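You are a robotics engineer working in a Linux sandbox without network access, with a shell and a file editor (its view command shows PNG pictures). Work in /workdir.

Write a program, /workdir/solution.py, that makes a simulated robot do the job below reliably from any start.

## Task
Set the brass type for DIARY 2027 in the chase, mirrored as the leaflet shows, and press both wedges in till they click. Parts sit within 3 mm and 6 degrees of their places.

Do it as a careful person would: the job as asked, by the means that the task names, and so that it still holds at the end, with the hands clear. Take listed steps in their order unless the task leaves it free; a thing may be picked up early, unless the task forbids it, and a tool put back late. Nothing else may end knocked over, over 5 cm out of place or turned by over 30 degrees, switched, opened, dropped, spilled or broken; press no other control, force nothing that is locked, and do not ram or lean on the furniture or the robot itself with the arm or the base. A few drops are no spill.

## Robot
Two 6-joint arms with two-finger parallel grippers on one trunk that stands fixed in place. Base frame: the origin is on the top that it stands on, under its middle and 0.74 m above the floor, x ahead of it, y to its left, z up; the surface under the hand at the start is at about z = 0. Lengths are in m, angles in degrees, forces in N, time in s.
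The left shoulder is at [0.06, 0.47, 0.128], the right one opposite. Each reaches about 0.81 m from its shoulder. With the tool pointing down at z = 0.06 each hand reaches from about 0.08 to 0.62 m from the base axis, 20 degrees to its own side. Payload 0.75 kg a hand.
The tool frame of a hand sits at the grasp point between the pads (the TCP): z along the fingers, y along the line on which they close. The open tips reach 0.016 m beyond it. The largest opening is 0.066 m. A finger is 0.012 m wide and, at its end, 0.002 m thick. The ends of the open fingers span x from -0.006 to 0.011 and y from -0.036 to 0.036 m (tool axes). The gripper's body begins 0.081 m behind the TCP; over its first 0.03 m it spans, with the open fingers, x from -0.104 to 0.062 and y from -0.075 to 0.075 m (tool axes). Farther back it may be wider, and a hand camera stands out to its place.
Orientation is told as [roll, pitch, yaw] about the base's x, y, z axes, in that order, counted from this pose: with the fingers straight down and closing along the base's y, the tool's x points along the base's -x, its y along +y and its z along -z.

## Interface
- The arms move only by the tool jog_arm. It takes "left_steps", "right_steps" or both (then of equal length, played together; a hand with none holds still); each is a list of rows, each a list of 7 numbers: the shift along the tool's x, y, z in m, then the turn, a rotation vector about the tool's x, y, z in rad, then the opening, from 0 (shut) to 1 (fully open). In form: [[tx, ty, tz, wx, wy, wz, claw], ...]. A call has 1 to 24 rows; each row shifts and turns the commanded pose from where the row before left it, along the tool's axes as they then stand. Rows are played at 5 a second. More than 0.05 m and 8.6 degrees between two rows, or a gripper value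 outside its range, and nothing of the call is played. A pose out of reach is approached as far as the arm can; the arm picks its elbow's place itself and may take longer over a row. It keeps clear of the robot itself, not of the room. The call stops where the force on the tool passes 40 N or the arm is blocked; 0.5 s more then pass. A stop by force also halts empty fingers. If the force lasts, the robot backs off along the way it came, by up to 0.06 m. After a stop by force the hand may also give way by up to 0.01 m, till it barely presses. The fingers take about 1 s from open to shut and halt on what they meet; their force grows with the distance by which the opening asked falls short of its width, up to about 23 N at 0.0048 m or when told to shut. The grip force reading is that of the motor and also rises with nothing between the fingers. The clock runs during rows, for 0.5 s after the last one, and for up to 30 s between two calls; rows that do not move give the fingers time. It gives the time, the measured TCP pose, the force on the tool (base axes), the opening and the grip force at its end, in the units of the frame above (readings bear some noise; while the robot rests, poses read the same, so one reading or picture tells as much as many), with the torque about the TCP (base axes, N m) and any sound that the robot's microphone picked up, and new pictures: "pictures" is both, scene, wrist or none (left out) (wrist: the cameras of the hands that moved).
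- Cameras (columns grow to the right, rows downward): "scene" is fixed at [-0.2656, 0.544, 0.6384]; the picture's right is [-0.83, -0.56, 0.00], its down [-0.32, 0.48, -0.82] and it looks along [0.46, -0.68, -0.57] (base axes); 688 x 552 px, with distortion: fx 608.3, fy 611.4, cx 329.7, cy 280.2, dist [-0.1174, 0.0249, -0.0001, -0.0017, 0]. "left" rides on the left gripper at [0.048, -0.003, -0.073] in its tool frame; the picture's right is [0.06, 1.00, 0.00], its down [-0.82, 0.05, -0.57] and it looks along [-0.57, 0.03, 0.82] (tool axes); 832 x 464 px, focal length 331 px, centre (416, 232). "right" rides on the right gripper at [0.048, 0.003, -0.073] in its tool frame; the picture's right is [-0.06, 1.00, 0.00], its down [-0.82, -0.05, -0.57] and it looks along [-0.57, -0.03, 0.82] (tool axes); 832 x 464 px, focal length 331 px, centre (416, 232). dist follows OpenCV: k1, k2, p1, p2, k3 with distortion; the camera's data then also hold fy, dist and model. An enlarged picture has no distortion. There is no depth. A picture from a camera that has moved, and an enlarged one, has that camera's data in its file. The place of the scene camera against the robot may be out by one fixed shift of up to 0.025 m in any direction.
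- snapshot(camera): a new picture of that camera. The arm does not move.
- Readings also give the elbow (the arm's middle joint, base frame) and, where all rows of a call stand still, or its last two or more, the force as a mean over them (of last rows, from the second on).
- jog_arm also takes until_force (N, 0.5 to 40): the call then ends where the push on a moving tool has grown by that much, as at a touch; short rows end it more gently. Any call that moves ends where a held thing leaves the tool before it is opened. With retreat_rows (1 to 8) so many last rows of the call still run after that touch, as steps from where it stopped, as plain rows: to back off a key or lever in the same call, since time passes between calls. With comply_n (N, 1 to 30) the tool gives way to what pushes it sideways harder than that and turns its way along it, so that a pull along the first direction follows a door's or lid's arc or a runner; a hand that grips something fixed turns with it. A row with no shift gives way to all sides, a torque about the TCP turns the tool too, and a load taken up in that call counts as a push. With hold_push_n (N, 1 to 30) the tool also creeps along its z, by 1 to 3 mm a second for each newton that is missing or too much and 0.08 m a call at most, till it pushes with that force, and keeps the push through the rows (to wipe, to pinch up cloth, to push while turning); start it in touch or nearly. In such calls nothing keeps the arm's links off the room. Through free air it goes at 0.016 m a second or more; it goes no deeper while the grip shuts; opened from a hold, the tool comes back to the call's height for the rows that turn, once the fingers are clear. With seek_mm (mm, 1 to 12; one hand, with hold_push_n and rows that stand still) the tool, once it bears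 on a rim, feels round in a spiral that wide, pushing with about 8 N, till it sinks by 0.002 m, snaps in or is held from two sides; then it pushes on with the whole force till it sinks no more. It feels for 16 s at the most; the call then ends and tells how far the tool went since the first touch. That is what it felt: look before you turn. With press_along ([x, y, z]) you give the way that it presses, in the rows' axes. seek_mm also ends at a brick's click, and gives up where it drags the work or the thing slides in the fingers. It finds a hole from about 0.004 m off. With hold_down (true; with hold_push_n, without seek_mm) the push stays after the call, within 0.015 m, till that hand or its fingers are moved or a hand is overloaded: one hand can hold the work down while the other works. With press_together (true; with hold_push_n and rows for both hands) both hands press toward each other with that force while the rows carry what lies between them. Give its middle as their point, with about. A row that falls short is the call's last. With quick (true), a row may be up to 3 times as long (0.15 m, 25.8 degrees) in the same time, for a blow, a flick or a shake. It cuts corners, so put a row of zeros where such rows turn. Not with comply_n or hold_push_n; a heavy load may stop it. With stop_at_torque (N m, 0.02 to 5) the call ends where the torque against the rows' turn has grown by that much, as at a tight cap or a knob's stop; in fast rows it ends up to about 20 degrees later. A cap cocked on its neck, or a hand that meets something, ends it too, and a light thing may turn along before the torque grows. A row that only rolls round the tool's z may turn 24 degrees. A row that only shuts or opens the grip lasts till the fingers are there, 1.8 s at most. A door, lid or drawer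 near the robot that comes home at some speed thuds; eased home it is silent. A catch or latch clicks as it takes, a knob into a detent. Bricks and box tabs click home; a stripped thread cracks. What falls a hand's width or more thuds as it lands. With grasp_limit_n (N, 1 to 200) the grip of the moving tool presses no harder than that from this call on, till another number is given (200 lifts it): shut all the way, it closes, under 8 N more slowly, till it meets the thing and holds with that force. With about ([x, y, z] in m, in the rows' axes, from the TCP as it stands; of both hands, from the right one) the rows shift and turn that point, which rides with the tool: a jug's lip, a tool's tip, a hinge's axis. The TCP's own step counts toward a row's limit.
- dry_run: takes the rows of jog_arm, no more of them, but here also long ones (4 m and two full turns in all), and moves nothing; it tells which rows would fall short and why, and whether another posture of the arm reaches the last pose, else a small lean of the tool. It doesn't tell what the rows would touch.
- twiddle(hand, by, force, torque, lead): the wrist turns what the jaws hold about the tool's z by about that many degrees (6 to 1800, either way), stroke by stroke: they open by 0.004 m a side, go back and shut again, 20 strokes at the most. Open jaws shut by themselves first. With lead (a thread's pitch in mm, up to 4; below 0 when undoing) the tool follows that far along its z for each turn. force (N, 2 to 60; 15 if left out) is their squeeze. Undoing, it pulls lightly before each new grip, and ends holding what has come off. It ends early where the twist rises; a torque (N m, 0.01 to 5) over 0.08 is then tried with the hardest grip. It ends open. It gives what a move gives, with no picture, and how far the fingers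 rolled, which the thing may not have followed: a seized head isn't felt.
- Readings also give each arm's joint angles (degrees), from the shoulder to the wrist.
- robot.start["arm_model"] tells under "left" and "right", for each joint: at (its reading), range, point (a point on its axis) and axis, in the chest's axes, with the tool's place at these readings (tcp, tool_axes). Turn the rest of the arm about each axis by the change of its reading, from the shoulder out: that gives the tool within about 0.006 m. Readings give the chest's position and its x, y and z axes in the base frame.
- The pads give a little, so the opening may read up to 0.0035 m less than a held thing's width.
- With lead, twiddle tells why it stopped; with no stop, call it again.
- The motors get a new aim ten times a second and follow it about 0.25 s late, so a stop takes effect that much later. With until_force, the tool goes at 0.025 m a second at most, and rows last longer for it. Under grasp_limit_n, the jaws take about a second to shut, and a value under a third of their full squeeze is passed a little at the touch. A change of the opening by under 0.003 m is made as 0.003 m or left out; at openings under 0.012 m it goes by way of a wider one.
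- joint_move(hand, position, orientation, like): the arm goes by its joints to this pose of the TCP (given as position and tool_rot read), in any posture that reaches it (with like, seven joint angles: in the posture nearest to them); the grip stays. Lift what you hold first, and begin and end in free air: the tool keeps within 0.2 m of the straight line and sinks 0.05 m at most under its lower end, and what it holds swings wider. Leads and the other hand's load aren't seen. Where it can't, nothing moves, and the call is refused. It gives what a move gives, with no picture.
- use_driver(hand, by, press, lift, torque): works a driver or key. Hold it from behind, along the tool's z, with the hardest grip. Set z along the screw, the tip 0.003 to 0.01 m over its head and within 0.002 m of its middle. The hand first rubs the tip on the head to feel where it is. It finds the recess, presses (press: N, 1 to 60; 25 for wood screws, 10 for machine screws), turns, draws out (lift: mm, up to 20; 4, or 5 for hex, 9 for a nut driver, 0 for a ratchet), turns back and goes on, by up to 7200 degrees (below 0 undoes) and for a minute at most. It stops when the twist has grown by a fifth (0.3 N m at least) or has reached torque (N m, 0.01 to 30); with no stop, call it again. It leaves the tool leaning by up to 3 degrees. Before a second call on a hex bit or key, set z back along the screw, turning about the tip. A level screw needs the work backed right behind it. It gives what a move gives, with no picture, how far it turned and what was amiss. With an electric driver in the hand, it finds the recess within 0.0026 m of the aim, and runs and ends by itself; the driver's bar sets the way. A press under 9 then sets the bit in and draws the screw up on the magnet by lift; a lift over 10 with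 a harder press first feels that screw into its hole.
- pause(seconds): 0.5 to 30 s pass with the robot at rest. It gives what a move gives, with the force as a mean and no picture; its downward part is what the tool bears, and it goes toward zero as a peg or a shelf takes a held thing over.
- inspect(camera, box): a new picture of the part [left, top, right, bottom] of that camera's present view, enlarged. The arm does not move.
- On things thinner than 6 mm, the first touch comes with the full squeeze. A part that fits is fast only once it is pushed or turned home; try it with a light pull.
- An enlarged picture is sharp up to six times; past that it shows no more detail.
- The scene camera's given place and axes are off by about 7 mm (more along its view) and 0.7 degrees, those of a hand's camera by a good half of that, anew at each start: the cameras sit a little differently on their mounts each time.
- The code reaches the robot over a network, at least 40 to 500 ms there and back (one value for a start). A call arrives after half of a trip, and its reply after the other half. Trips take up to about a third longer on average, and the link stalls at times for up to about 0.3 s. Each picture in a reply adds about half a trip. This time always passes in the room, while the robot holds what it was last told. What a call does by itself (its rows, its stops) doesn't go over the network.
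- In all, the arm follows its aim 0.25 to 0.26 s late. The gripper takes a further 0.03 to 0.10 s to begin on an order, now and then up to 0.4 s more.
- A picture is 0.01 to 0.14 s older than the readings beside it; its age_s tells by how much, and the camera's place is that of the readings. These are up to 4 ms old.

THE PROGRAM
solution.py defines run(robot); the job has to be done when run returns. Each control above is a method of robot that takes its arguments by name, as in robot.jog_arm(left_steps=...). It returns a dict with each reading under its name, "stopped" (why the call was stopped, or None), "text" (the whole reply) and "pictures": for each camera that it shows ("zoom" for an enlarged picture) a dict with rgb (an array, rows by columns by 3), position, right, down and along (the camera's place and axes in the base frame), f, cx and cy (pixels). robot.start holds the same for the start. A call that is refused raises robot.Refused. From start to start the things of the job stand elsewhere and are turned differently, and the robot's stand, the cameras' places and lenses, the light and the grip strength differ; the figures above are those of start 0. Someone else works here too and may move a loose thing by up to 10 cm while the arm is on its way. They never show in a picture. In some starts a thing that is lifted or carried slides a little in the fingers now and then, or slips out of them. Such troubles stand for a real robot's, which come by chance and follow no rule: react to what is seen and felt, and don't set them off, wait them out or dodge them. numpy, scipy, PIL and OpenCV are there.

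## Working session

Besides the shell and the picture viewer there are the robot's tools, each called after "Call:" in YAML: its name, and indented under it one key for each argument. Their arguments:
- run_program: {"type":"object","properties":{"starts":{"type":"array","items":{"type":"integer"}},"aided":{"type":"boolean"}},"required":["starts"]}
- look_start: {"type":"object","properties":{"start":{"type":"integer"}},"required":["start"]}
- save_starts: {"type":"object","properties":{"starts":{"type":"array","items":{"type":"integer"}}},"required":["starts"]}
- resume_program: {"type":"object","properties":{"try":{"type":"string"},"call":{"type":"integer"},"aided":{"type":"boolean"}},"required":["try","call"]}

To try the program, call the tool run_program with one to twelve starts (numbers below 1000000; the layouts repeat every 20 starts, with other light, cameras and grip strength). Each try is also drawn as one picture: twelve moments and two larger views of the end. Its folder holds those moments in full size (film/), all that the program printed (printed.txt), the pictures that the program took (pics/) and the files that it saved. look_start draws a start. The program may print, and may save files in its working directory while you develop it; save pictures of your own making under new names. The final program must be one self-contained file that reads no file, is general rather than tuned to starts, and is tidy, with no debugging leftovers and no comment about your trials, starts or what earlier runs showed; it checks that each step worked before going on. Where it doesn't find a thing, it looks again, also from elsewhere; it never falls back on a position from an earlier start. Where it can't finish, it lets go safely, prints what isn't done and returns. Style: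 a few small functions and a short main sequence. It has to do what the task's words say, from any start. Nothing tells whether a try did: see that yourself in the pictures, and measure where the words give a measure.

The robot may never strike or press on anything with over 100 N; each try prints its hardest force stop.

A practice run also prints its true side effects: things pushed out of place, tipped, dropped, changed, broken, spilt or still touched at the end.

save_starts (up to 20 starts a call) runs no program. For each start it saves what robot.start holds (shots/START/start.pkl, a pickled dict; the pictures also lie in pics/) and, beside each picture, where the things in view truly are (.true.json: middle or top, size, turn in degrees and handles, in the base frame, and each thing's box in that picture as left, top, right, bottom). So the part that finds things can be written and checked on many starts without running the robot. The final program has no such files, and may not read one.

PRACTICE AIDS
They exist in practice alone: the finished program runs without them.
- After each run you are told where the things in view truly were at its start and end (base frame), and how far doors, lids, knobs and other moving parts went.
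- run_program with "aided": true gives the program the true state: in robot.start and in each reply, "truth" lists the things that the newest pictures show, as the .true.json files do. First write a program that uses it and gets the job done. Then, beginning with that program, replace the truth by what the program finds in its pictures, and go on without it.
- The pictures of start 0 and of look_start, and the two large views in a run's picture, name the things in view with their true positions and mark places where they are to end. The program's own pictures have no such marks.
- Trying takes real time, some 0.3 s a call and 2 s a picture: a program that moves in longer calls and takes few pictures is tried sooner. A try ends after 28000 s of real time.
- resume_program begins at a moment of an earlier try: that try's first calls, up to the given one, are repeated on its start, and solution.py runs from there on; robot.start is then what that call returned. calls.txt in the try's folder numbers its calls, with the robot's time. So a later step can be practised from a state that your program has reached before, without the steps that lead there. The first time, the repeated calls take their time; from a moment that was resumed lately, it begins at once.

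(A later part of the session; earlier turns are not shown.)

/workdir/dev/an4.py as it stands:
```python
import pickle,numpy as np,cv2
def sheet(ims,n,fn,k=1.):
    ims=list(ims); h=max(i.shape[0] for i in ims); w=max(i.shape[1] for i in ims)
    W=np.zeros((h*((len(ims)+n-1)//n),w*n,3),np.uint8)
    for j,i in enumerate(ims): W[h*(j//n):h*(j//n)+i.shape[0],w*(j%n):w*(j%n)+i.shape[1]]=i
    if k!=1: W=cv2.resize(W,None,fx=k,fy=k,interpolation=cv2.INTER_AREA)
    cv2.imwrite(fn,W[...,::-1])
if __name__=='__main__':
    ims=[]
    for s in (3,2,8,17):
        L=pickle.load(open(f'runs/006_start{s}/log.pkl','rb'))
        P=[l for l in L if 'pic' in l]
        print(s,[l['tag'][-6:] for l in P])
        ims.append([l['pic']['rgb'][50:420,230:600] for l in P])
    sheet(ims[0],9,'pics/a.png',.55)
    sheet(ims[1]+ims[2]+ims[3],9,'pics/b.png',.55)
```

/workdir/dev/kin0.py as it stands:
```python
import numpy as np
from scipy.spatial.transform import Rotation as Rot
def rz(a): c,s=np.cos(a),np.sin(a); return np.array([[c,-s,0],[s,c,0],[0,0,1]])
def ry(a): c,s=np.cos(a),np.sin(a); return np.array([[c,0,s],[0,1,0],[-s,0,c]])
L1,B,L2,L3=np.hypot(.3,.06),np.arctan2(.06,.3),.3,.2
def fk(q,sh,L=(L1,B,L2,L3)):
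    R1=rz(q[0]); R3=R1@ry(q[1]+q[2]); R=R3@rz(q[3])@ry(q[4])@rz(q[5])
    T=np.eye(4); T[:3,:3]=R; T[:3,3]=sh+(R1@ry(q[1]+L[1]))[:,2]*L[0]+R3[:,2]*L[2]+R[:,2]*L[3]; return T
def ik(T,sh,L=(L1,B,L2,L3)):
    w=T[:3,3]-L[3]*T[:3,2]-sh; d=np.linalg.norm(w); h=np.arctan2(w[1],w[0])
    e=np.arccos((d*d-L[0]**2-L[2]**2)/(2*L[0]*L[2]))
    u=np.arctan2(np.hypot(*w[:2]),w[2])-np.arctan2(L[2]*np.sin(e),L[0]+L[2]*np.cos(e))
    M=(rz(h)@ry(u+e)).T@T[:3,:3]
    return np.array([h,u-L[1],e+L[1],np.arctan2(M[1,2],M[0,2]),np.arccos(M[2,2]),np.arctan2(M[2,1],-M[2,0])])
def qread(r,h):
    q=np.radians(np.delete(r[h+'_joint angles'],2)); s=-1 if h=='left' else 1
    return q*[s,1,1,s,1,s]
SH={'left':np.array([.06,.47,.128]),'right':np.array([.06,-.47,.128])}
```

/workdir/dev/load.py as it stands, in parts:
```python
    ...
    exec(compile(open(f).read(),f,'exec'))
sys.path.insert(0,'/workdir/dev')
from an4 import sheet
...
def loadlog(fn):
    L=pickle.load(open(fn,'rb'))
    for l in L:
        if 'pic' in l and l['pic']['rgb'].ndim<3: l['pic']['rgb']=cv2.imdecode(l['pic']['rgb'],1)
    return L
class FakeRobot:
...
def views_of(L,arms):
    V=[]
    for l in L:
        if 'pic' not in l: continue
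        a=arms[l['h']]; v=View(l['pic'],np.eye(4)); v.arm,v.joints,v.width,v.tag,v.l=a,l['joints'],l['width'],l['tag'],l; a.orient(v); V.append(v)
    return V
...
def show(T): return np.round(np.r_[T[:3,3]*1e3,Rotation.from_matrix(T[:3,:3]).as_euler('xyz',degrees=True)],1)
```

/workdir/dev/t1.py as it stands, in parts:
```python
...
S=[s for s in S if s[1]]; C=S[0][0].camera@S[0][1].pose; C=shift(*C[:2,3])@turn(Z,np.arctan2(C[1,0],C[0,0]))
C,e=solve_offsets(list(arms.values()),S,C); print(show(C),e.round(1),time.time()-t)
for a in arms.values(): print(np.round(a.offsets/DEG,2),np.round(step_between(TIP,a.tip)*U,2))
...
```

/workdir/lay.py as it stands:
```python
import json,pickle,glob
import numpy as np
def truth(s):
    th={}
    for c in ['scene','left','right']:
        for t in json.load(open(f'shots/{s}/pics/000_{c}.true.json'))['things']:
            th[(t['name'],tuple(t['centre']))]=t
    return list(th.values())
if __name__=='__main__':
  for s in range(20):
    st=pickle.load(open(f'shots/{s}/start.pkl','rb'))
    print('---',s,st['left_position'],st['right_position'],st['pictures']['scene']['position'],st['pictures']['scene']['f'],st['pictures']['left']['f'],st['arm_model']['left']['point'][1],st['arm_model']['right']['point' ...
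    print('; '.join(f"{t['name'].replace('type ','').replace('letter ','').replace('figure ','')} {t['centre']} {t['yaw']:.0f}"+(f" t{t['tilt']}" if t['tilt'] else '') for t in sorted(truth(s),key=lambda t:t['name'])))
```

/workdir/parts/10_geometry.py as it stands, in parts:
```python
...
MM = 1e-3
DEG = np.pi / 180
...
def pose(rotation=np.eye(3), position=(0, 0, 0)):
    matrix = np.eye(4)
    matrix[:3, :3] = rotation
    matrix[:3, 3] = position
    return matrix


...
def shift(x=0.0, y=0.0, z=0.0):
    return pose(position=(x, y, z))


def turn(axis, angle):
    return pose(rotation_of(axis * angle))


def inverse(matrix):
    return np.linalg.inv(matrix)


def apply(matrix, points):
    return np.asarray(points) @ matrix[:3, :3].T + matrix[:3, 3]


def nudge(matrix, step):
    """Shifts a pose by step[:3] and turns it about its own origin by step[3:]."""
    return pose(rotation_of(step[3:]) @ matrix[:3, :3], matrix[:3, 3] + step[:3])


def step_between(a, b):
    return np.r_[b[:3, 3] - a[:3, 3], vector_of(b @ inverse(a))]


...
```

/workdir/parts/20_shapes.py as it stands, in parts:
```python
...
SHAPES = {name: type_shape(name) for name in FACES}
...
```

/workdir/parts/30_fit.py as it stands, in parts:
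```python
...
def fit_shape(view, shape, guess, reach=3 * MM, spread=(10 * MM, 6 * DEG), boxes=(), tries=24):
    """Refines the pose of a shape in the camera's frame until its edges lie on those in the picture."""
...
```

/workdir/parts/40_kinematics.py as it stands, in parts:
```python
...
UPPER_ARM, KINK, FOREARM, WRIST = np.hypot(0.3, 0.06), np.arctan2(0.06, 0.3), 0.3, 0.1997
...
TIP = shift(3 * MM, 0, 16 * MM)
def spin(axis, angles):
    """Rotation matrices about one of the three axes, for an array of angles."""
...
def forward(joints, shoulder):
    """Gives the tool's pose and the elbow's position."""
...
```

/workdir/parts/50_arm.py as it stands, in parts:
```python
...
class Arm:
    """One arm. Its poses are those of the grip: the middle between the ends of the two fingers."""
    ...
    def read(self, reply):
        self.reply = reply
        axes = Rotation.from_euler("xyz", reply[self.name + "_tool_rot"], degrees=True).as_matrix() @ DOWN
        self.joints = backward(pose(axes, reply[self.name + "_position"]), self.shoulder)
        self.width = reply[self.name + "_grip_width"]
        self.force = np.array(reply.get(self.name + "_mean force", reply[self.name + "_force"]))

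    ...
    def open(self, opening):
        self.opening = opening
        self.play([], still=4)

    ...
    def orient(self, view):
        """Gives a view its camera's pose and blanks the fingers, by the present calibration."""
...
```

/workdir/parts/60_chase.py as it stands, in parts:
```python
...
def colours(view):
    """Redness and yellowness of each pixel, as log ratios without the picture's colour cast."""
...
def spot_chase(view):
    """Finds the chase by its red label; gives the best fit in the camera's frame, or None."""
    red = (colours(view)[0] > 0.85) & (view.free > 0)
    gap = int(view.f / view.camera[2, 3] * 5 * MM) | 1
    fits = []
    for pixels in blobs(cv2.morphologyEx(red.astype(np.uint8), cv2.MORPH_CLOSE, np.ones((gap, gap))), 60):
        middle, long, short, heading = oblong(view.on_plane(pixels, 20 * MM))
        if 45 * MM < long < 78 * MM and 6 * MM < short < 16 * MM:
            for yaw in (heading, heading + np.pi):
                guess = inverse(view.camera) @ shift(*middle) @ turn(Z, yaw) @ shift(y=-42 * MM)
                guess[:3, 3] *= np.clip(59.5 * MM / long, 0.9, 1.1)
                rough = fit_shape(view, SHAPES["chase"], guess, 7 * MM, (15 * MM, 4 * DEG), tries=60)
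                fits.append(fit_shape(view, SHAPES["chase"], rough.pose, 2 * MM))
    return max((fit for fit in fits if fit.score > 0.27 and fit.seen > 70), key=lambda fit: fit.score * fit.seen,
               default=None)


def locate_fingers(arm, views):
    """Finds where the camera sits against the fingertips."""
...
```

Call:
run_program:
  starts: [10,2,8,17]
  aided: true

```text
start 10: the program ran to its end; ended at 408 s after 198 calls; force stops 0; side effects: none; picture: runs/008_start10/film.png
truly, at the start (base frame, m): type chase middle [0.21, -0.035, 0.01], turned -90.0 degrees; type letter d middle [0.036, 0.12, 0.012], turned 40.0 degrees; type letter i middle [0.397, 0.099, 0.012], turned -44.0 degrees; type letter a middle [0.242, 0.163, 0.02], turned 13.0 degrees; type letter r middle [0.418, 0.21, 0.012], turned 13.0 degrees; type letter y middle [0.088, 0.066, 0.012], turned -120.0 degrees; type figure two middle [0.271, -0.214, 0.02], turned -100.0 degrees; type figure nought middle [0.313, -0.13, 0.012], turned 115.0 degrees; type figure two middle [0.051, -0.197, 0.012], turned 128.0 degrees; type figure seven middle [0.072, -0.075, 0.012], turned 9.0 degrees; blank quad middle [0.317, -0.459, 0.01], turned 49.0 degrees; locking wedge middle [0.357, -0.014, 0.007], turned -63.0 degrees; locking wedge middle [0.082, -0.021, 0.007], turned -94.0 degrees; type letter e middle [0.298, 0.198, 0.02], turned -87.0 degrees; letter galley middle [0.269, 0.224, 0.007], turned -88.0 degrees; type figure six middle [0.244, -0.261, 0.02], turned -76.0 degrees
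truly, at the end (base frame, m): type chase middle [0.21, -0.035, 0.01], turned -90.0 degrees; type letter d middle [0.036, 0.12, 0.012], turned 40.0 degrees; type letter i middle [0.397, 0.099, 0.012], turned -44.0 degrees; type letter a middle [0.242, 0.163, 0.02], turned 13.0 degrees; type letter r middle [0.418, 0.21, 0.012], turned 13.0 degrees; type letter y middle [0.088, 0.066, 0.012], turned -120.0 degrees; type figure two middle [0.271, -0.214, 0.02], turned -100.0 degrees; type figure nought middle [0.313, -0.13, 0.012], turned 115.0 degrees; type figure two middle [0.051, -0.197, 0.012], turned 128.0 degrees; type figure seven middle [0.072, -0.075, 0.012], turned 9.0 degrees; blank quad middle [0.317, -0.459, 0.01], turned 49.0 degrees; locking wedge middle [0.357, -0.014, 0.007], turned -63.0 degrees; locking wedge middle [0.082, -0.021, 0.007], turned -94.0 degrees; type letter p middle [0.229, 0.304, 0.02], turned -85.0 degrees; figure galley middle [0.297, -0.313, 0.007], turned -76.0 degrees; type figure six middle [0.244, -0.261, 0.02], turned -76.0 degrees
left 16 [-0.6  0.7  0.2  8.8 -0.5 -3.8]
right 0 [0. 0. 0. 0. 0. 0.]

start 2: the program ran to its end; ended at 441 s after 194 calls; force stops 0; side effects: none; picture: runs/008_start2/film.png
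truly, at the start (base frame, m): type chase middle [0.254, 0.128, 0.01], turned -88.0 degrees; type letter d middle [0.216, 0.51, 0.012], turned -43.0 degrees; type letter i middle [0.361, 0.447, 0.02], turned -121.0 degrees; type letter a middle [0.378, 0.518, 0.012], turned -41.0 degrees; type letter r middle [0.551, 0.4, 0.012], turned -152.0 degrees; type letter y middle [0.363, 0.398, 0.02], turned 83.0 degrees; type figure two middle [0.452, 0.027, 0.012], turned 149.0 degrees; type figure nought middle [0.241, 0.0, 0.016], turned 42.0 degrees; type figure two middle [0.449, -0.031, 0.012], turned 129.0 degrees; type figure seven middle [0.16, -0.083, 0.012], turned -152.0 degrees; blank quad middle [0.327, -0.032, 0.018], turned -172.0 degrees; locking wedge middle [0.42, 0.086, 0.007], turned -145.0 degrees; locking wedge middle [0.36, 0.112, 0.007], turned -13.0 degrees; type letter p middle [0.28, 0.432, 0.02], turned -90.0 degrees; type letter e middle [0.341, 0.321, 0.02], turned -91.0 degrees; letter galley middle [0.314, 0.349, 0.007], turned -93.0 degrees
truly, at the end (base frame, m): type chase middle [0.254, 0.128, 0.01], turned -88.0 degrees; type letter d middle [0.216, 0.51, 0.012], turned -43.0 degrees; type letter i middle [0.361, 0.447, 0.02], turned -121.0 degrees; type letter a middle [0.378, 0.518, 0.012], turned -41.0 degrees; type letter r middle [0.551, 0.4, 0.012], turned -152.0 degrees; type letter y middle [0.363, 0.398, 0.02], turned 83.0 degrees; type figure two middle [0.452, 0.027, 0.012], turned 149.0 degrees; type figure nought middle [0.241, 0.0, 0.016], turned 42.0 degrees; type figure two middle [0.449, -0.031, 0.012], turned 129.0 degrees; type figure seven middle [0.16, -0.083, 0.012], turned -152.0 degrees; blank quad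 middle [0.327, -0.032, 0.018], turned -172.0 degrees; locking wedge middle [0.42, 0.086, 0.007], turned -145.0 degrees; locking wedge middle [0.36, 0.112, 0.007], turned -13.0 degrees; type letter p middle [0.28, 0.432, 0.02], turned -90.0 degrees; letter galley middle [0.314, 0.349, 0.007], turned -93.0 degrees; type letter e middle [0.341, 0.321, 0.02], turned -91.0 degrees
left 0 [0. 0. 0. 0. 0. 0.]
right 1 [-0.5 -0.3 -0.1  4.7  0.5  2.2]

start 8: the program crashed; ended at 14 s after 6 calls; force stops 0; side effects: none; picture: runs/008_start8/film.png
truly, at the start (base frame, m): type chase middle [0.168, 0.085, 0.01], turned 26.0 degrees; type letter d middle [0.44, 0.005, 0.012], turned -128.0 degrees; type letter i middle [0.427, 0.204, 0.006], turned 13.0 degrees; type letter a middle [0.351, 0.225, 0.02], turned -9.0 degrees; type letter r middle [0.338, 0.488, 0.012], turned 67.0 degrees; type letter y middle [0.565, 0.289, 0.012], turned 120.0 degrees; type figure two middle [0.463, -0.046, 0.012], turned -15.0 degrees; type figure nought middle [0.228, -0.184, 0.02], turned -98.0 degrees; type figure two middle [0.308, 0.0, 0.012], turned -63.0 degrees; type figure seven middle [0.425, -0.213, 0.012], turned 138.0 degrees; blank quad middle [0.275, -0.218, 0.018], turned -54.0 degrees; locking wedge middle [0.156, 0.224, 0.007], turned -40.0 degrees; locking wedge middle [0.305, 0.145, 0.007], turned -145.0 degrees; type letter e middle [0.353, 0.283, 0.02], turned -89.0 degrees; type figure six middle [0.226, -0.139, 0.02], turned -74.0 degrees; figure galley middle [0.281, -0.19, 0.007], turned -74.0 degrees
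truly, at the end (base frame, m): type chase middle [0.168, 0.085, 0.01], turned 26.0 degrees; type letter d middle [0.44, 0.005, 0.012], turned -128.0 degrees; type letter i middle [0.427, 0.204, 0.006], turned 13.0 degrees; type letter a middle [0.351, 0.225, 0.02], turned -9.0 degrees; type letter r middle [0.338, 0.488, 0.012], turned 67.0 degrees; type letter y middle [0.565, 0.289, 0.012], turned 120.0 degrees; type figure two middle [0.463, -0.046, 0.012], turned -15.0 degrees; type figure nought middle [0.228, -0.184, 0.02], turned -98.0 degrees; type figure two middle [0.308, 0.0, 0.012], turned -63.0 degrees; type figure seven middle [0.425, -0.213, 0.012], turned 138.0 degrees; blank quad middle [0.275, -0.218, 0.018], turned -54.0 degrees; locking wedge middle [0.156, 0.224, 0.007], turned -40.0 degrees; locking wedge middle [0.305, 0.145, 0.007], turned -145.0 degrees; type letter p middle [0.287, 0.391, 0.02], turned -87.0 degrees; type figure six middle [0.226, -0.139, 0.02], turned -74.0 degrees; figure galley middle [0.281, -0.19, 0.007], turned -74.0 degrees
Traceback (most recent call last):
  File "solution.py", line 704, in run
    for a in arms: a.sweep(a.solve(pose(DOWN,a.grip()[:3,3]*[1,1,0]+[0,0,.27]))); park(a)
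                                                                                  ~~~~^^^
  File "solution.py", line 702, in park
    def park(a): go(a,a.solve(pose(DOWN,[.3,.52*a.side,.25])))
                 ~~^^^^^^^^^^^^^^^^^^^^^^^^^^^^^^^^^^^^^^^^^^^
  File "solution.py", line 701, in go
    for w in route(a,q,blocks): a.sweep(w,1.4)
             ~~~~~^^^^^^^^^^^^
  File "solution.py", line 486, in route
    raise Trouble(f"no clear way for the {arm.name} arm")
<run_path>.Trouble: no clear way for the right arm

start 17: the program ran to its end; ended at 491 s after 198 calls; force stops 0; side effects: none; picture: runs/008_start17/film.png
truly, at the start (base frame, m): type chase middle [0.241, -0.034, 0.01], turned -93.0 degrees; type letter d middle [0.131, 0.099, 0.012], turned -19.0 degrees; type letter i middle [0.458, 0.287, 0.012], turned 85.0 degrees; type letter a middle [0.451, 0.181, 0.012], turned 45.0 degrees; type letter r middle [0.326, -0.044, 0.012], turned -157.0 degrees; type letter y middle [0.506, 0.228, 0.012], turned 108.0 degrees; type figure two middle [0.408, -0.1, 0.012], turned 120.0 degrees; type figure nought middle [0.123, -0.149, 0.012], turned -102.0 degrees; type figure two middle [0.217, -0.212, 0.012], turned 41.0 degrees; type figure seven middle [0.493, -0.324, 0.012], turned -4.0 degrees; blank quad middle [0.24, -0.324, 0.015], turned -84.0 degrees; locking wedge middle [0.088, -0.006, 0.007], turned 83.0 degrees; locking wedge middle [0.384, -0.039, 0.007], turned -42.0 degrees; type letter e middle [0.353, 0.183, 0.02], turned -89.0 degrees; letter galley middle [0.325, 0.21, 0.007], turned -90.0 degrees; type figure six middle [0.287, -0.216, 0.02], turned -90.0 degrees
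truly, at the end (base frame, m): type chase middle [0.241, -0.034, 0.01], turned -93.0 degrees; type letter d middle [0.131, 0.099, 0.012], turned -19.0 degrees; type letter a middle [0.451, 0.181, 0.012], turned 45.0 degrees; type letter r middle [0.326, -0.044, 0.012], turned -157.0 degrees; type letter y middle [0.506, 0.228, 0.012], turned 108.0 degrees; type figure two middle [0.408, -0.1, 0.012], turned 120.0 degrees; type figure nought middle [0.123, -0.149, 0.012], turned -102.0 degrees; type figure two middle [0.217, -0.212, 0.012], turned 41.0 degrees; type figure seven middle [0.493, -0.324, 0.012], turned -4.0 degrees; blank quad middle [0.24, -0.324, 0.015], turned -84.0 degrees; locking wedge middle [0.088, -0.006, 0.007], turned 83.0 degrees; locking wedge middle [0.384, -0.039, 0.007], turned -42.0 degrees; type letter p middle [0.287, 0.291, 0.02], turned -87.0 degrees; figure galley middle [0.325, -0.28, 0.007], turned -90.0 degrees; type figure six middle [0.287, -0.216, 0.02], turned -90.0 degrees; letter galley middle [0.325, 0.21, 0.007], turned -90.0 degrees
left 1 [ 0.2 -0.3 -0.3 -2.3 -0.7 -1. ]
right 1 [-0.  -0.1 -0.2  1.7 -1.4 -1. ]
```

```bash
ls /workdir/runs
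```

```text
002_start1
003_start3
004_start3
005_start3
006_start17
006_start2
006_start3
006_start8
007_start10
008_start10
008_start17
008_start2
008_start8
```

```bash
cd /workdir && cat > dev/t3.py <<'EOF'
exec(open('/workdir/dev/load.py').read())
ims=[]
for k in (10,2,17):
  L=loadlog(f'runs/008_start{k}/log.pkl'); R=FakeRobot(k); arms={h:Arm(R,h) for h in ('left','right')}
  V=[v for v in views_of(L,arms) if v.tag=='calib']
  for a in arms.values():
    m=a.mount.copy(); W=[v for v in V if v.arm is a]; locate_fingers(a,W[:9]); print(k,a.name,np.round(step_between(m,a.mount)*U,1),[np.round(step_between(a.mount,W[i].l['mount'])*U,1)[:3] for i in (1,3)])
    for v in W: a.orient(v)
    print([f and round(float(f.score),2) for f in map(spot_chase,W)])
    ims+=[v.rgb for v in W[:4]]
sheet(ims,4,'pics/a.png',.45)
EOF
python dev/t3.py
```

```text
10 left [-0.9  3.4  1.9  0.3  0.1 -0.3] [array([ 0. ,  0. , -0.1]), array([-0. ,  0.2, -0. ])]
[0.46, 0.48, None, None, 0.43, 0.36, 0.37, 0.46, 0.4, None, 0.4, 0.39, 0.43, 0.34, 0.42, 0.39, None, 0.28, None, 0.46]
10 right [-4.1 -3.7  8.8  0.2 -0.  -0.2] [array([ 0.,  0., -0.]), array([-0. ,  0.2,  0. ])]
[None, None, None, None, None, None, None, None, None, None, None, None, None, None, None, None, None, None, None, None]
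2 left [-4.1 -1.8  8.  -0.1  0.1  0.1] [array([ 0. , -0.1, -0. ]), array([-0.1, -0.1, -0. ])]
[None, None, None, None, None, None, None, None, None, None, None, None, None, None, None, None, None, None, None, None]
2 right [ 5.6 -1.3 -7.8  0.2  0.1 -0.2] [array([ 0.,  0., -0.]), array([-0.1,  0.1, -0.1])]
[None, None, 0.58, None, None, None, None, None, None, None, None, None, None, None, None, None, None, None, None, None]
17 left [-7.  -1.   4.4  0.2  0.  -0.2] [array([-0. , -0. , -0.1]), array([-0.1, -0.1, -0. ])]
[None, 0.54, None, None, None, None, None, None, None, None, None, None, None, None, None, None, None, None, None, None]
17 right [-4.4  3.   3.7 -0.1  0.1  0.1] [array([-0.,  0.,  0.]), array([-0.1,  0. , -0.1])]
[0.48, None, None, None, None, None, None, None, None, None, None, None, None, None, None, None, None, None, None, None]
```

View /workdir/pics/a.png

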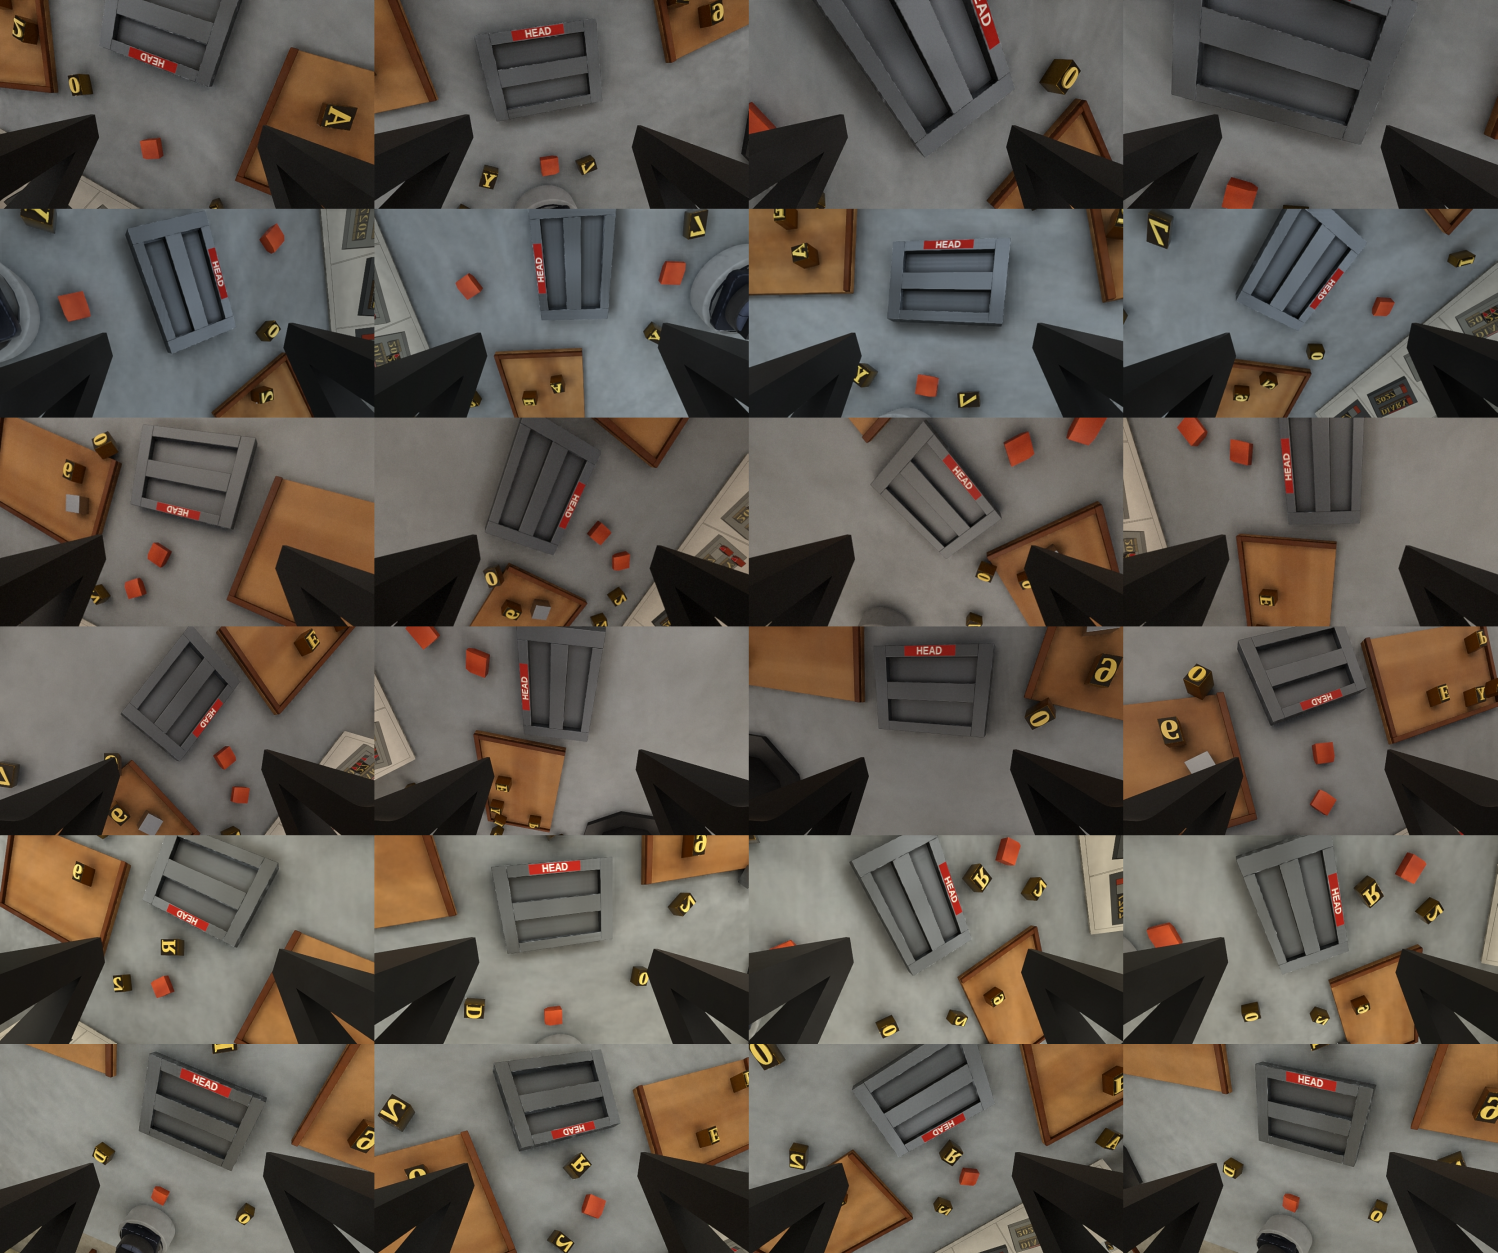

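```bash
cd /workdir && python - <<'EOF'
s=open('/workdir/parts/60_chase.py').read()
s=s.replace("""    red = (colours(view)[0] > 0.85) & (view.free > 0)
""","""    redness, yellowness = colours(view)
    red = (redness - 0.6 * yellowness > 0.36) & (view.free > 0)
""")
open('/workdir/parts/60_chase.py','w').write(s)
EOF
cat > dev/t3.py <<'EOF'
exec(open('/workdir/dev/load.py').read())
from lay import truth
OUT={}
for k in (10,2,17):
  L=loadlog(f'runs/008_start{k}/log.pkl'); R=FakeRobot(k); arms={h:Arm(R,h) for h in ('left','right')}
  V=views_of(L,arms)
  t=[t for t in truth(k) if t['name']=='type chase'][0]; C=shift(*t['centre'][:2])@turn(Z,t['yaw']*DEG)
  for a in arms.values():
    W=[v for v in V if v.arm is a]; locate_fingers(a,W[:9])
    for v in W: a.orient(v)
    F=[spot_chase(v) for v in W]
    print(k,a.name,[f and round(float(f.score),2) for f in F])
    OUT[k,a.name]=dict(C=C,mount=a.mount,sh=a.shoulder,D=[dict(tag=v.tag,q=v.joints,cmd=v.l['cmd'],r=v.l['r'],f=f) for v,f in zip(W,F)])
    for j in range(6):
        P=[(v,f) for v,f in zip(W,F) if v.tag==f'back{j}']
        if all(f for v,f in P):
            (v0,f0),(v1,f1)=P
            f1=fit_shape(v1,SHAPES['chase'],f0.pose@np.eye(4),6*MM,(5*MM,.7*DEG))
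            Cw=v0.camera@f0.pose
            print('  ',j,np.round((v1.joints-v0.joints)/DEG,2),np.round(step_between(Cw,v1.camera@f1.pose)*U,2))
pickle.dump(OUT,open('dev/calib.pkl','wb'))
EOF
PYTHONPATH=. python dev/t3.py
```

```text
Traceback (most recent call last):
  File "/workdir/dev/t3.py", line 1, in <module>
    exec(open('/workdir/dev/load.py').read())
    ~~~~^^^^^^^^^^^^^^^^^^^^^^^^^^^^^^^^^^^^^
  File "<string>", line 3, in <module>
  File "/workdir/parts/00_head.py", line 7, in <module>
    import cv2
ModuleNotFoundError: No module named 'cv2'
```

```bash
cd /workdir && sed -i "s#^sys.path.insert(0,'/workdir/dev')#sys.path[:0]=['/workdir/dev','/workdir']#" dev/load.py && python dev/t3.py
```

```text
10 left [0.46, 0.48, None, None, 0.43, 0.36, 0.37, 0.46, 0.4, None, 0.4, 0.39, 0.43, 0.34, 0.42, 0.39, None, 0.28, 0.38, 0.46, 0.35, 0.37, 0.34, 0.36, 0.37, 0.35, 0.37, 0.35, 0.35, 0.36, 0.36, 0.36]
   0 [-0.01 -0.01  0.18 -0.26 -0.31 -0.04] [ 0.28 -0.13 -0.01  0.08 -0.01  0.04]
   1 [-0.16 -0.82  0.64  0.03 -0.57  0.04] [-0.76 -0.56 -0.63 -0.3  -0.13 -0.04]
   2 [-0.06 -0.08 -0.08  0.02 -0.39  0.44] [-0.3  -0.53 -0.21 -0.27 -0.12 -0.04]
   3 [ 0.03 -0.06  0.11 -0.21  0.06  0.15] [ 0.07  0.16  0.36 -0.08  0.08 -0.04]
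   4 [ 0.1   0.2  -0.03 -0.47 -0.18  0.16] [-0.37 -0.24  1.54  0.11  0.33  0.06]
   5 [-0.02 -0.01 -0.11 -0.48  0.34  0.14] [-0.29 -0.36  0.03  0.03  0.21  0.01]
10 right [0.4, 0.4, 0.39, 0.35, 0.38, 0.44, 0.41, 0.41, 0.44, 0.38, 0.42, 0.37, 0.37, 0.36, 0.38, 0.4, 0.35, 0.4, 0.44, 0.36, 0.35, 0.34, 0.33, 0.34, 0.34, 0.33, 0.33, 0.36, 0.33, 0.35, 0.34, 0.35]
   0 [ 0.11 -0.   -0.1  -0.04  0.61  0.  ] [-0.29 -0.07  0.41 -1.05 -0.19 -0.06]
   1 [-0.15 -0.27 -0.37 -0.21  0.31  0.01] [ 0.   -0.24 -0.12  0.15 -0.06 -0.07]
   2 [-0.12  0.13  0.09  0.03  0.21 -0.07] [-0.03 -0.3  -0.15 -0.23 -0.    0.02]
   3 [ 0.19 -0.14  0.16 -0.35  0.36  0.1 ] [-0.7  -0.59  0.65 -0.42  0.31  0.16]
   4 [-0.05 -0.72  0.74  0.32 -0.46  0.06] [ 0.23  0.07 -0.27  0.23  0.07  0.17]
   5 [ 0.05  0.04  0.47 -0.01 -0.16 -0.05] [-0.3   0.18  0.63  0.13  0.31 -0.25]
2 left [0.57, 0.43, 0.6, 0.45, 0.61, 0.45, 0.61, 0.44, 0.49, 0.58, 0.51, 0.56, 0.45, 0.52, 0.59, 0.6, 0.43, 0.6, 0.5, 0.62, 0.44, 0.44, 0.45, 0.43, 0.43, 0.46, 0.44, 0.44, 0.43, 0.44, 0.45, 0.43]
   0 [-0.3   0.01  0.78  0.44  0.01 -0.18] [-0.05  0.1  -0.36  0.4  -0.22  0.02]
   1 [ 0.21 -1.2   0.3  -0.25 -0.42  0.11] [ 0.11 -0.94  0.56 -0.73  0.   -0.06]
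   2 [ 0.15  0.57  0.11  0.18 -0.43  0.18] [-0.04 -0.27  0.02  0.27 -0.07  0.05]
   3 [-0.13  0.3   0.26  0.05 -0.14 -0.58] [-0.45 -0.03 -0.14  0.1  -0.03  0.08]
   4 [-0.09 -0.13  0.58  0.06 -0.26 -0.13] [ 0.04  0.35 -0.03  0.1  -0.04 -0.05]
   5 [ 0.    0.03 -0.01  0.09 -0.06 -0.02] [-0.28  0.15 -0.01  0.05 -0.08 -0.03]
2 right [0.48, 0.5, 0.58, 0.62, 0.59, 0.49, 0.51, 0.49, 0.59, 0.52, 0.46, 0.58, 0.57, 0.42, 0.53, 0.53, 0.45, 0.57, 0.61, 0.47, 0.59, 0.6, 0.58, 0.6, 0.62, 0.58, 0.59, 0.59, 0.58, 0.58, 0.6, 0.59]
   0 [-0.17 -0.02 -0.59  0.38 -0.16  0.83] [ 0.66 -0.15 -0.03  0.14  0.09 -0.12]
   1 [-0.03  0.1  -0.02 -0.07 -0.43 -0.3 ] [-0.27 -0.03  0.1   0.   -0.06 -0.06]
   2 [ 0.25 -0.04  1.07  0.16 -0.9  -0.16] [-1.07  0.43  0.42  0.08  0.09  0.04]
   3 [ 0.12 -0.05 -0.09  0.52  0.07 -0.3 ] [ 0.48  0.47 -0.03  0.14  0.09 -0.02]
   4 [ 0.02  0.04 -0.16  0.67 -0.46  0.34] [ 0.26 -0.11  0.04  0.21  0.08  0.03]
   5 [-0.12 -0.32  0.35 -0.6  -0.04 -0.08] [-0.37 -0.06 -0.07 -0.08 -0.17  0.01]
17 left [0.52, 0.54, 0.42, 0.42, 0.41, 0.49, 0.44, 0.48, 0.42, 0.55, 0.41, 0.49, 0.51, 0.42, 0.45, 0.43, 0.45, 0.41, 0.4, 0.44, 0.41, 0.4, 0.38, 0.39, 0.39, 0.4, 0.39, 0.39, 0.39, 0.4, 0.38, 0.39]
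   0 [ 0.04 -0.11  1.71  0.16 -0.46  0.33] [ 0.54 13.09  0.91  0.48  0.28 -0.18]
   1 [-0.28 -0.64  0.78  0.14 -0.66 -0.17] [ 0.57 -0.3   0.31 -0.03  0.02  0.07]
   2 [-0.02  0.4   0.31 -0.13 -0.45 -0.17] [-0.02 -0.9   0.16 -0.15 -0.01 -0.03]
   3 [-0.03 -0.16  0.28 -0.57 -0.01  0.66] [-0.86 -0.08 -0.3   0.19  0.41 -0.22]
   4 [-0.15  0.09  0.36  0.4  -0.92 -0.33] [ 0.03  0.27 -0.06 -0.27 -0.21  0.1 ]
   5 [-0.22 -0.13 -0.01 -0.03  0.63 -0.76] [ 0.38 -0.36  0.59 -0.16  0.33  0.09]
17 right [0.48, 0.47, 0.45, 0.46, 0.41, 0.41, 0.39, 0.43, 0.43, 0.41, 0.5, 0.47, 0.42, 0.37, 0.5, 0.47, 0.42, 0.49, 0.43, 0.43, 0.36, 0.37, 0.37, 0.37, 0.37, 0.36, 0.36, 0.36, 0.36, 0.36, 0.36, 0.36]
   0 [-0.19 -0.41 -0.13 -0.44 -0.11 -0.1 ] [ 0.33 -0.12  0.13  0.02  0.09 -0.09]
   1 [ 0.01 -0.58  0.96 -0.39 -0.56  0.62] [ 0.44  0.11  0.18  0.19 -0.3  -0.06]
   2 [0.11 0.03 0.25 0.1  0.28 0.55] [ 0.24  0.61  0.66 -0.18 -0.03 -0.  ]
   3 [ 0.39 -0.39  0.55 -0.17 -0.17  0.08] [ 0.03 -0.02 -0.69 -0.03 -0.44  0.12]
   4 [ 0.2  -0.08  0.25  0.22 -0.08  0.24] [ 0.08  0.26 -0.05  0.06  0.07  0.02]
   5 [-0.06 -0.04  0.02 -0.13  0.33  0.01] [-0.   -0.18  0.13 -0.07 -0.08 -0.02]
```

```bash
cd /workdir && cat > dev/t4.py <<'EOF'
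exec(open('/workdir/dev/load.py').read())
O=pickle.load(open('dev/calib.pkl','rb'))
floor = np.diag(np.repeat([0.3 * MM, 0.12 * DEG], 3) ** 2)
def torques(q,sh):
    T,el=forward(q,sh); w=T[:3,3]-WRIST*T[:3,2]; R1=spin(2,q[0]); R3=R1@spin(1,q[1]+q[2]); R4=R3@spin(2,q[3])
    ms=[(.8,(sh+el)/2,1),(.7,(el+w)/2,2),(.9,apply(T,[-.01,0,-.11]),5)]
    ax=[(Z,sh),(R1[:,1],sh),(R1[:,1],el),(R3[:,2],w),(R4[:,1],w),(T[:3,2],w)]
    return np.array([sum(np.cross(c-p,-9.81*m*Z)@a for m,c,k in ms if k>=j) for j,(a,p) in enumerate(ax)])
for key,o in O.items():
  D=[d for d in o['D'][:21] if d['f']]; Q=np.array([d['q'] for d in D]); G=np.array([torques(q,o['sh']) for q in Q])
  W=[np.linalg.cholesky(np.linalg.inv(4*np.linalg.inv(d['f'].information)+floor)).T for d in D]
  for name,fx,sg in (('const',1e-9,1e-9),('flex',1,1e-9),('sign',1,1)):
    sz=np.r_[np.radians([2.5,1.5,1.5,5,3,5]),[1.2*MM]*3,[.3*DEG]*3,1e-3,1e-3,.5*DEG,np.radians([0,.3,.5,3,3,5])*fx,np.radians([0,0,0,1,1,1])*sg]
    def st(z):
      p=z*sz; cam=forward(Q+p[:6]+G*p[15:21]+np.tanh(G/.03)*p[21:27],o['sh'])[0]@nudge(TIP,p[6:12])@o['mount']; C=nudge(o['C'],np.r_[p[12:14],0,0,0,p[14]])
      return cam,[step_between(d['f'].pose,inverse(c)@C) for d,c in zip(D,cam)]
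    r=least_squares(lambda z:np.r_[np.ravel([w@s for w,s in zip(W,st(z)[1])]),z],np.zeros(27),loss='soft_l1',max_nfev=25)
    cam,R=st(r.x); R=np.array([np.kron(np.eye(2),c[:3,:3])@s*U for c,s in zip(cam,R)]); p=r.x*sz
    print(key,name,round(r.cost),np.round(p[:6]/DEG,1),np.round(p[6:9]/MM,1),np.round(p[16:21]/DEG,1),np.round(p[24:]/DEG,1),'res',np.round(1.48*np.median(abs(R),0),2),np.round(abs(R[:,:3]).max(),1))
    if name=='flex' and key==(10,'left'):
      for q,x in zip(Q,R): print('     ',np.round(q/DEG),np.round(x,1))
EOF
python dev/t4.py
```

```text
(10, 'left') const 1480 [-2.7  0.4  0.4  8.8 -0.6 -3.6] [ 0.1 -0.2  0.8] [0. 0. 0. 0. 0.] [0. 0. 0.] res [0.46 0.29 0.57 0.74 0.62 0.17] 83.6
(10, 'left') flex 1479 [-2.7  0.8 -0.   8.8 -0.6 -3.6] [ 0.1 -0.2  0.5] [-0.   0.1 -0.2 -0.1 -0.9] [0. 0. 0.] res [0.4  0.25 0.56 0.87 0.66 0.17] 83.6
      [-49.   7.  87. -31.  76. -57.] [ 0.4 -0.2 -1.1  0.3 -0.2 -0.2]
      [-74.  11.  72.  -3.  79. 118.] [ 0.  -0.   1.  -0.1 -0.1 -0. ]
      [-88.  41.  41.  16. 102.  43.] [-0.2  0.9 -1.7  0.7 -0.7  0.4]
      [-77.  24.  79.   2.  65.  34.] [ 0.2 -0.1 -0.1  0.7 -0.3 -0.1]
      [-79.  24.  78.   5.  69. 139.] [-0.1  0.3  0.2  1.5 -0.4 -0.1]
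      [ -50.   41.   44.  -42.  101. -118.] [ 0.7 -0.8  0.7  0.8 -0.2  0. ]
      [ -62.   12.   98.  -28.   48. -104.] [-0.2 -0.2 -0.5  0.4 -1.4 -0. ]
      [-58.  22.  79. -32.  70. -11.] [ 0.7  0.6  0.4  0.6 -1.2  0.2]
      [-76.  29.  58.  -2.  89.  69.] [-0.2 -0.3  0.6  0.6  0.6  0.1]
      [-55.  16.  87. -37.  66. -96.] [-0.1  0.1  0.1  1.1  0.3 -0.1]
      [-73.  25.  73.  -4.  72. -53.] [ 0.3  0.5  0.1 -0.1  0.3 -0.1]
      [-66.  42.  36. -17. 103.  13.] [-0.3 -0.7  0.1 -0.1  0.4  0.4]
      [-85.   8.  95.  15.  58.  96.] [ 0.4 -0.1 -0.3 -0.  -0.7 -0.1]
      [-49.  36.  64. -45.  87. -45.] [ -83.6   -0.1   -0.7   -0.1   -0.5 -179.9]
      [-84.  25.  67.  10.  83.  -8.] [ 0.8 -0.4 -2.   0.7 -0.9  0.2]
      [-67.  40.  35. -15. 105.  47.] [-0.6 -0.2  0.1  0.1  0.4  0.4]
      [-66.  27.  69. -16.  76. -69.] [ 0.1 -0.1  0.3  0.7  0.5  0.1]
(10, 'left') sign 1495 [-2.7  1.2 -0.3  8.8 -0.7 -3.5] [ 0.2 -0.3  0.2] [-0.1  0.1 -0.6 -0.2  0. ] [0.  0.1 0.1] res [0.29 0.35 0.37 0.94 0.74 0.27] 84.2
(10, 'right') const 33 [ 0.8 -0.2 -0.3 -0.4 -0.7  0.8] [ 0.4  0.5 -0.1] [0. 0. 0. 0. 0.] [0. 0. 0.] res [0.31 0.46 1.12 1.31 0.58 0.15] 1.8
(10, 'right') flex 32 [ 0.7 -0.3 -0.7 -0.4 -0.6  0.9] [0.5 0.5 0.7] [-0.   0.1  0.2  0.  -0.9] [0. 0. 0.] res [0.31 0.46 0.87 1.28 0.71 0.15] 1.5
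(10, 'right') sign 31 [ 0.7 -0.4 -0.6 -0.4 -0.6  0.9] [0.5 0.5 0.6] [0.  0.1 0.3 0.2 0.5] [-0.  -0.  -0.1] res [0.25 0.47 1.01 1.24 0.67 0.15] 1.6
(2, 'left') const 21 [ 1.  -0.1  0.2  0.1  2.3  3.1] [ 1.2 -0.1 -0.4] [0. 0. 0. 0. 0.] [0. 0. 0.] res [0.19 0.29 0.48 0.24 0.19 0.06] 1.4
(2, 'left') flex 20 [ 1.   0.1 -0.1  0.1  2.4  2.9] [ 1.3 -0.1  0.3] [-0.   0.   0.   0.1 -1.9] [0. 0. 0.] res [0.23 0.3  0.55 0.34 0.2  0.09] 1.3
(2, 'left') sign 19 [ 1.   0.1 -0.1  0.1  2.4  2.9] [ 1.3 -0.1  0.4] [-0.   0.  -0.1  0.  -0.1] [ 0.   0.  -0.1] res [0.18 0.23 0.57 0.35 0.24 0.08] 1.3
(2, 'right') const 17 [-1.7 -0.5  0.4  4.5  0.4  3.4] [ 0.4 -0.2 -1.1] [0. 0. 0. 0. 0.] [0. 0. 0.] res [0.36 0.36 0.43 0.19 0.69 0.08] 0.6
(2, 'right') flex 16 [-1.7 -0.7  1.1  4.5  0.4  3.3] [ 0.7 -0.2 -1.5] [ 0.  -0.1 -0.  -0.  -0.3] [0. 0. 0.] res [0.35 0.24 0.41 0.23 0.63 0.07] 0.6
(2, 'right') sign 15 [-1.7 -0.7  1.1  4.5  0.4  3.3] [ 0.7 -0.2 -1.4] [ 0.  -0.2 -0.1  0.   0.5] [ 0.  0. -0.] res [0.26 0.22 0.41 0.22 0.65 0.07] 0.6
(17, 'left') const 26 [-0.1 -0.5  0.1 -1.  -0.9 -3. ] [ 0.5  0.1 -0.5] [0. 0. 0. 0. 0.] [0. 0. 0.] res [0.21 0.49 0.63 1.14 0.8  0.09] 1.1
(17, 'left') flex 24 [-0.1 -0.5  0.7 -1.  -0.9 -3.1] [ 0.6 -0.1  0.3] [-0.  -0.1  0.3  0.2 -1.6] [0. 0. 0.] res [0.23 0.47 0.65 1.25 0.85 0.11] 1.0
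(17, 'left') sign 24 [-0.1 -0.5  0.7 -1.  -0.9 -3.1] [ 0.7 -0.1  0.3] [-0.  -0.1  0.2  0.3 -0.3] [ 0.  -0.  -0.1] res [0.3  0.47 0.61 1.27 0.84 0.11] 1.0
(17, 'right') const 22 [ 0.4 -0.1 -0.1  1.5 -1.9 -0.2] [ 0.9  0.1 -0.5] [0. 0. 0. 0. 0.] [0. 0. 0.] res [0.32 0.29 0.75 0.72 0.39 0.11] 1.2
(17, 'right') flex 21 [ 0.4 -0.2  0.2  1.5 -1.9 -0.3] [ 1.2 -0.  -0.9] [ 0.  -0.   0.1 -0.2 -2.1] [0. 0. 0.] res [0.3  0.3  0.67 0.71 0.33 0.1 ] 1.2
(17, 'right') sign 20 [ 0.4 -0.2  0.2  1.5 -1.9 -0.3] [ 1.3 -0.  -0.9] [ 0.  -0.   0.1 -0.2 -0.2] [-0.  -0.  -0.1] res [0.3  0.29 0.66 0.68 0.37 0.09] 1.2
```

```bash
cd /workdir && cat > dev/t2.py <<'EOF'
exec(open('/workdir/dev/t1.py').read().split("C,e=solve")[0].replace("print(","(lambda *a:0)("))
a=arms['left']; a.offsets=np.radians([-2.7,.4,.4,8.8,-.6,-3.6]); a.tip=nudge(TIP,np.array([.1,-.2,.8,0,0,0])*MM)
for v,f in S:
    if v.arm is a: a.orient(v); print(np.round(v.joints/DEG),show(v.camera@f.pose))
EOF
python dev/t2.py; grep -n "" runs/007_start10/pics/*left*.json | head -0; ls runs/007_start10/pics | head -30 | tr '\n' ' '; cat runs/007_start10/pics/$(ls runs/007_start10/pics | grep json | grep -v true| sed -n 18p)
```

```text
[ -65.   22.   69.  -13.   80. -163.] [207.7 -28.5  -0.   -0.3  -1.2 -90.1]
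[ -70.   40.   27.   -6.  110. -150.] [204.6 -31.4   0.2  -0.3  -0.8 -91.1]
[-53.  10.  93. -32.  66. -55.] [208.8 -26.7   0.5  -1.1   0.1 -90.2]
[-75.  27.  61.   3.  87.   8.] [213.7 -28.9  -4.9   7.1  -0.2 -90.1]
[-72.  47.  23.  -1. 112. 128.] [198.8 -36.2  -1.6   0.2  -0.7 -92.1]
[-69.  11.  88.  -6.  63. 161.] [208.4 -29.7   0.2   0.4  -1.4 -90.1]
000_left.json 000_left.png 000_right.json 000_right.png 000_scene.json 000_scene.png 015_zoom.json 015_zoom.png 016_zoom.json 016_zoom.png 017_left.json 017_left.png 019_zoom.json 019_zoom.png 020_zoom.json 020_zoom.png 022_zoom.json 022_zoom.png 023_zoom.json 023_zoom.png 026_zoom.json 026_zoom.png 027_zoom.json 027_zoom.png 028_left.json 028_left.png 031_zoom.json 031_zoom.png 034_zoom.json 034_zoom.png {"position": [0.1855, 0.0359, 0.2493], "right": [0.9818, 0.1788, 0.0629], "down": [0.0976, -0.7614, 0.6409], "along": [0.1625, -0.6232, -0.7651], "f": 661.5, "cx": 416.0, "cy": 464.0, "age_s": 0.018}
```

```bash
cd /workdir && cat > dev/t5.py <<'EOF'
exec(open('/workdir/dev/load.py').read())
from kin0 import qread
O=pickle.load(open('dev/calib.pkl','rb'))
rows=[]
for (k,h),o in O.items():
    for d in o['D'][:21]: rows.append((d['q'][2]/DEG,k,h,np.round((qread(d['r'],h)-d['q'])/DEG,2),np.round((d['q']-d['cmd'])/DEG,1)))
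rows.sort(key=lambda r:r[0])
for r in rows[:14]+rows[-4:]: print(round(r[0],1),*r[1:])
print(FakeRobot(0).start['arm_model']['left'])
EOF
python dev/t5.py
```

```text
28.9 17 left [-0.03  0.13 -0.18  0.02  0.05  0.02] [ 0.2  1.2 -0.8 -0.2  0.9 -0.1]
29.7 2 right [-0.03  0.19 -0.26 -0.01  0.08 -0.07] [-0.1  0.6  0.3  0.   0.4 -0.3]
29.7 2 right [ 0.03  0.14 -0.24 -0.12  0.02 -0.  ] [-0.1  2.5  0.4  0.1 -0.1  0.1]
30.1 2 right [ 0.01  0.23 -0.23  0.04  0.08  0.02] [ 0.3  0.4  0.4 -0.4  0.1 -0.2]
31.0 17 left [ 0.03 -0.02  0.09  0.   -0.1   0.03] [ 0.2  0.2  1.1 -0.1 -0.2  0.5]
34.6 17 left [ 0.01  0.2  -0.23  0.09  0.06  0.11] [ 0.   1.  -0.2 -0.3  0.1 -0.3]
35.0 10 left [ 0.02  0.15 -0.33 -0.01  0.17 -0.04] [-0.3 -0.2  1.9  0.4 -1.  -0.2]
36.1 10 left [-0.02  0.15 -0.29  0.02  0.12  0.02] [-0.2 -0.4  2.3  0.2 -1.   0.1]
38.1 17 right [-0.02  0.17 -0.31  0.07  0.16 -0.  ] [ 0.2  0.6  0.  -0.2  0.1 -0.1]
38.2 2 right [-0.03  0.12 -0.07  0.01  0.04 -0.02] [-0.1  0.4  0.7  0.1  0.   0.5]
39.1 17 left [-0.01  0.2  -0.36 -0.03  0.12 -0.03] [-0.1  0.4  1.   0.3 -0.2  0.1]
40.6 2 right [-0.05  0.08 -0.09  0.04 -0.03 -0.01] [-0.   0.5  0.8  0.1 -0.2 -0.1]
40.9 10 left [-0.    0.08 -0.15  0.06  0.15  0.04] [ 0.2  0.2  1.1 -0.5 -0.3  0.2]
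43.9 17 left [ 0.01  0.03  0.01 -0.01 -0.02 -0.01] [-0.3  0.7  0.4  0.4 -0.1  0.1]
110.6 17 right [-0.03  0.06 -0.08  0.02 -0.01 -0.16] [ 0.3  1.6 -0.2 -0.5  0.5  0. ]
115.2 2 left [ 0.01  0.12 -0.09  0.02  0.03 -0.01] [ 0.1  1.   0.3 -0.2  0.2 -0.2]
116.8 2 left [ 0.01  0.04 -0.14 -0.01 -0.03  0.1 ] [ 0.1  1.2  0.2 -0.1  0.1 -0.3]
121.2 2 left [-0.04  0.03 -0.06  0.05  0.05 -0.  ] [-0.2  1.3 -0.2  0.2  0.3  0.2]
{'at': [53.71, 26.24, 0.0, 55.39, -0.06, 99.1, 53.6], 'range': [[-175.0, 175.0], [-104.0, 70.0], [0.0, 0.0], [2.0, 178.0], [-175.0, 175.0], [-105.0, 126.0], [-175.0, 175.0]], 'point': [[0.06, 0.47, -0.048], [0.06, 0.47, 0.0], [0.06, 0.47, 0.0], [0.1701, 0.32, 0.2428], [0.2872, 0.1606, 0.2719], [0.3458, 0.0808, 0.2865], [0.3451, 0.082, 0.1817]], 'axis': [[0.0, 0.0, -1.0], [0.806, 0.5919, 0.0], [0.0, 0.0, 0.0], [0.806, 0.5919, 0.0], [-0.5856, 0.7974, -0.1455], [0.8059, 0.592, 0.001], [0.0067, -0.0109, 0.9999]], 'slides': [False, False, False, False, False, False, False], 'tcp': [0.3445, 0.083, 0.0867], 'tool_axes': [[-1.0, 0.0009, 0.006], [0.001, 0.9999, 0.0109], [-0.0059, 0.0109, -0.9999]]}
```

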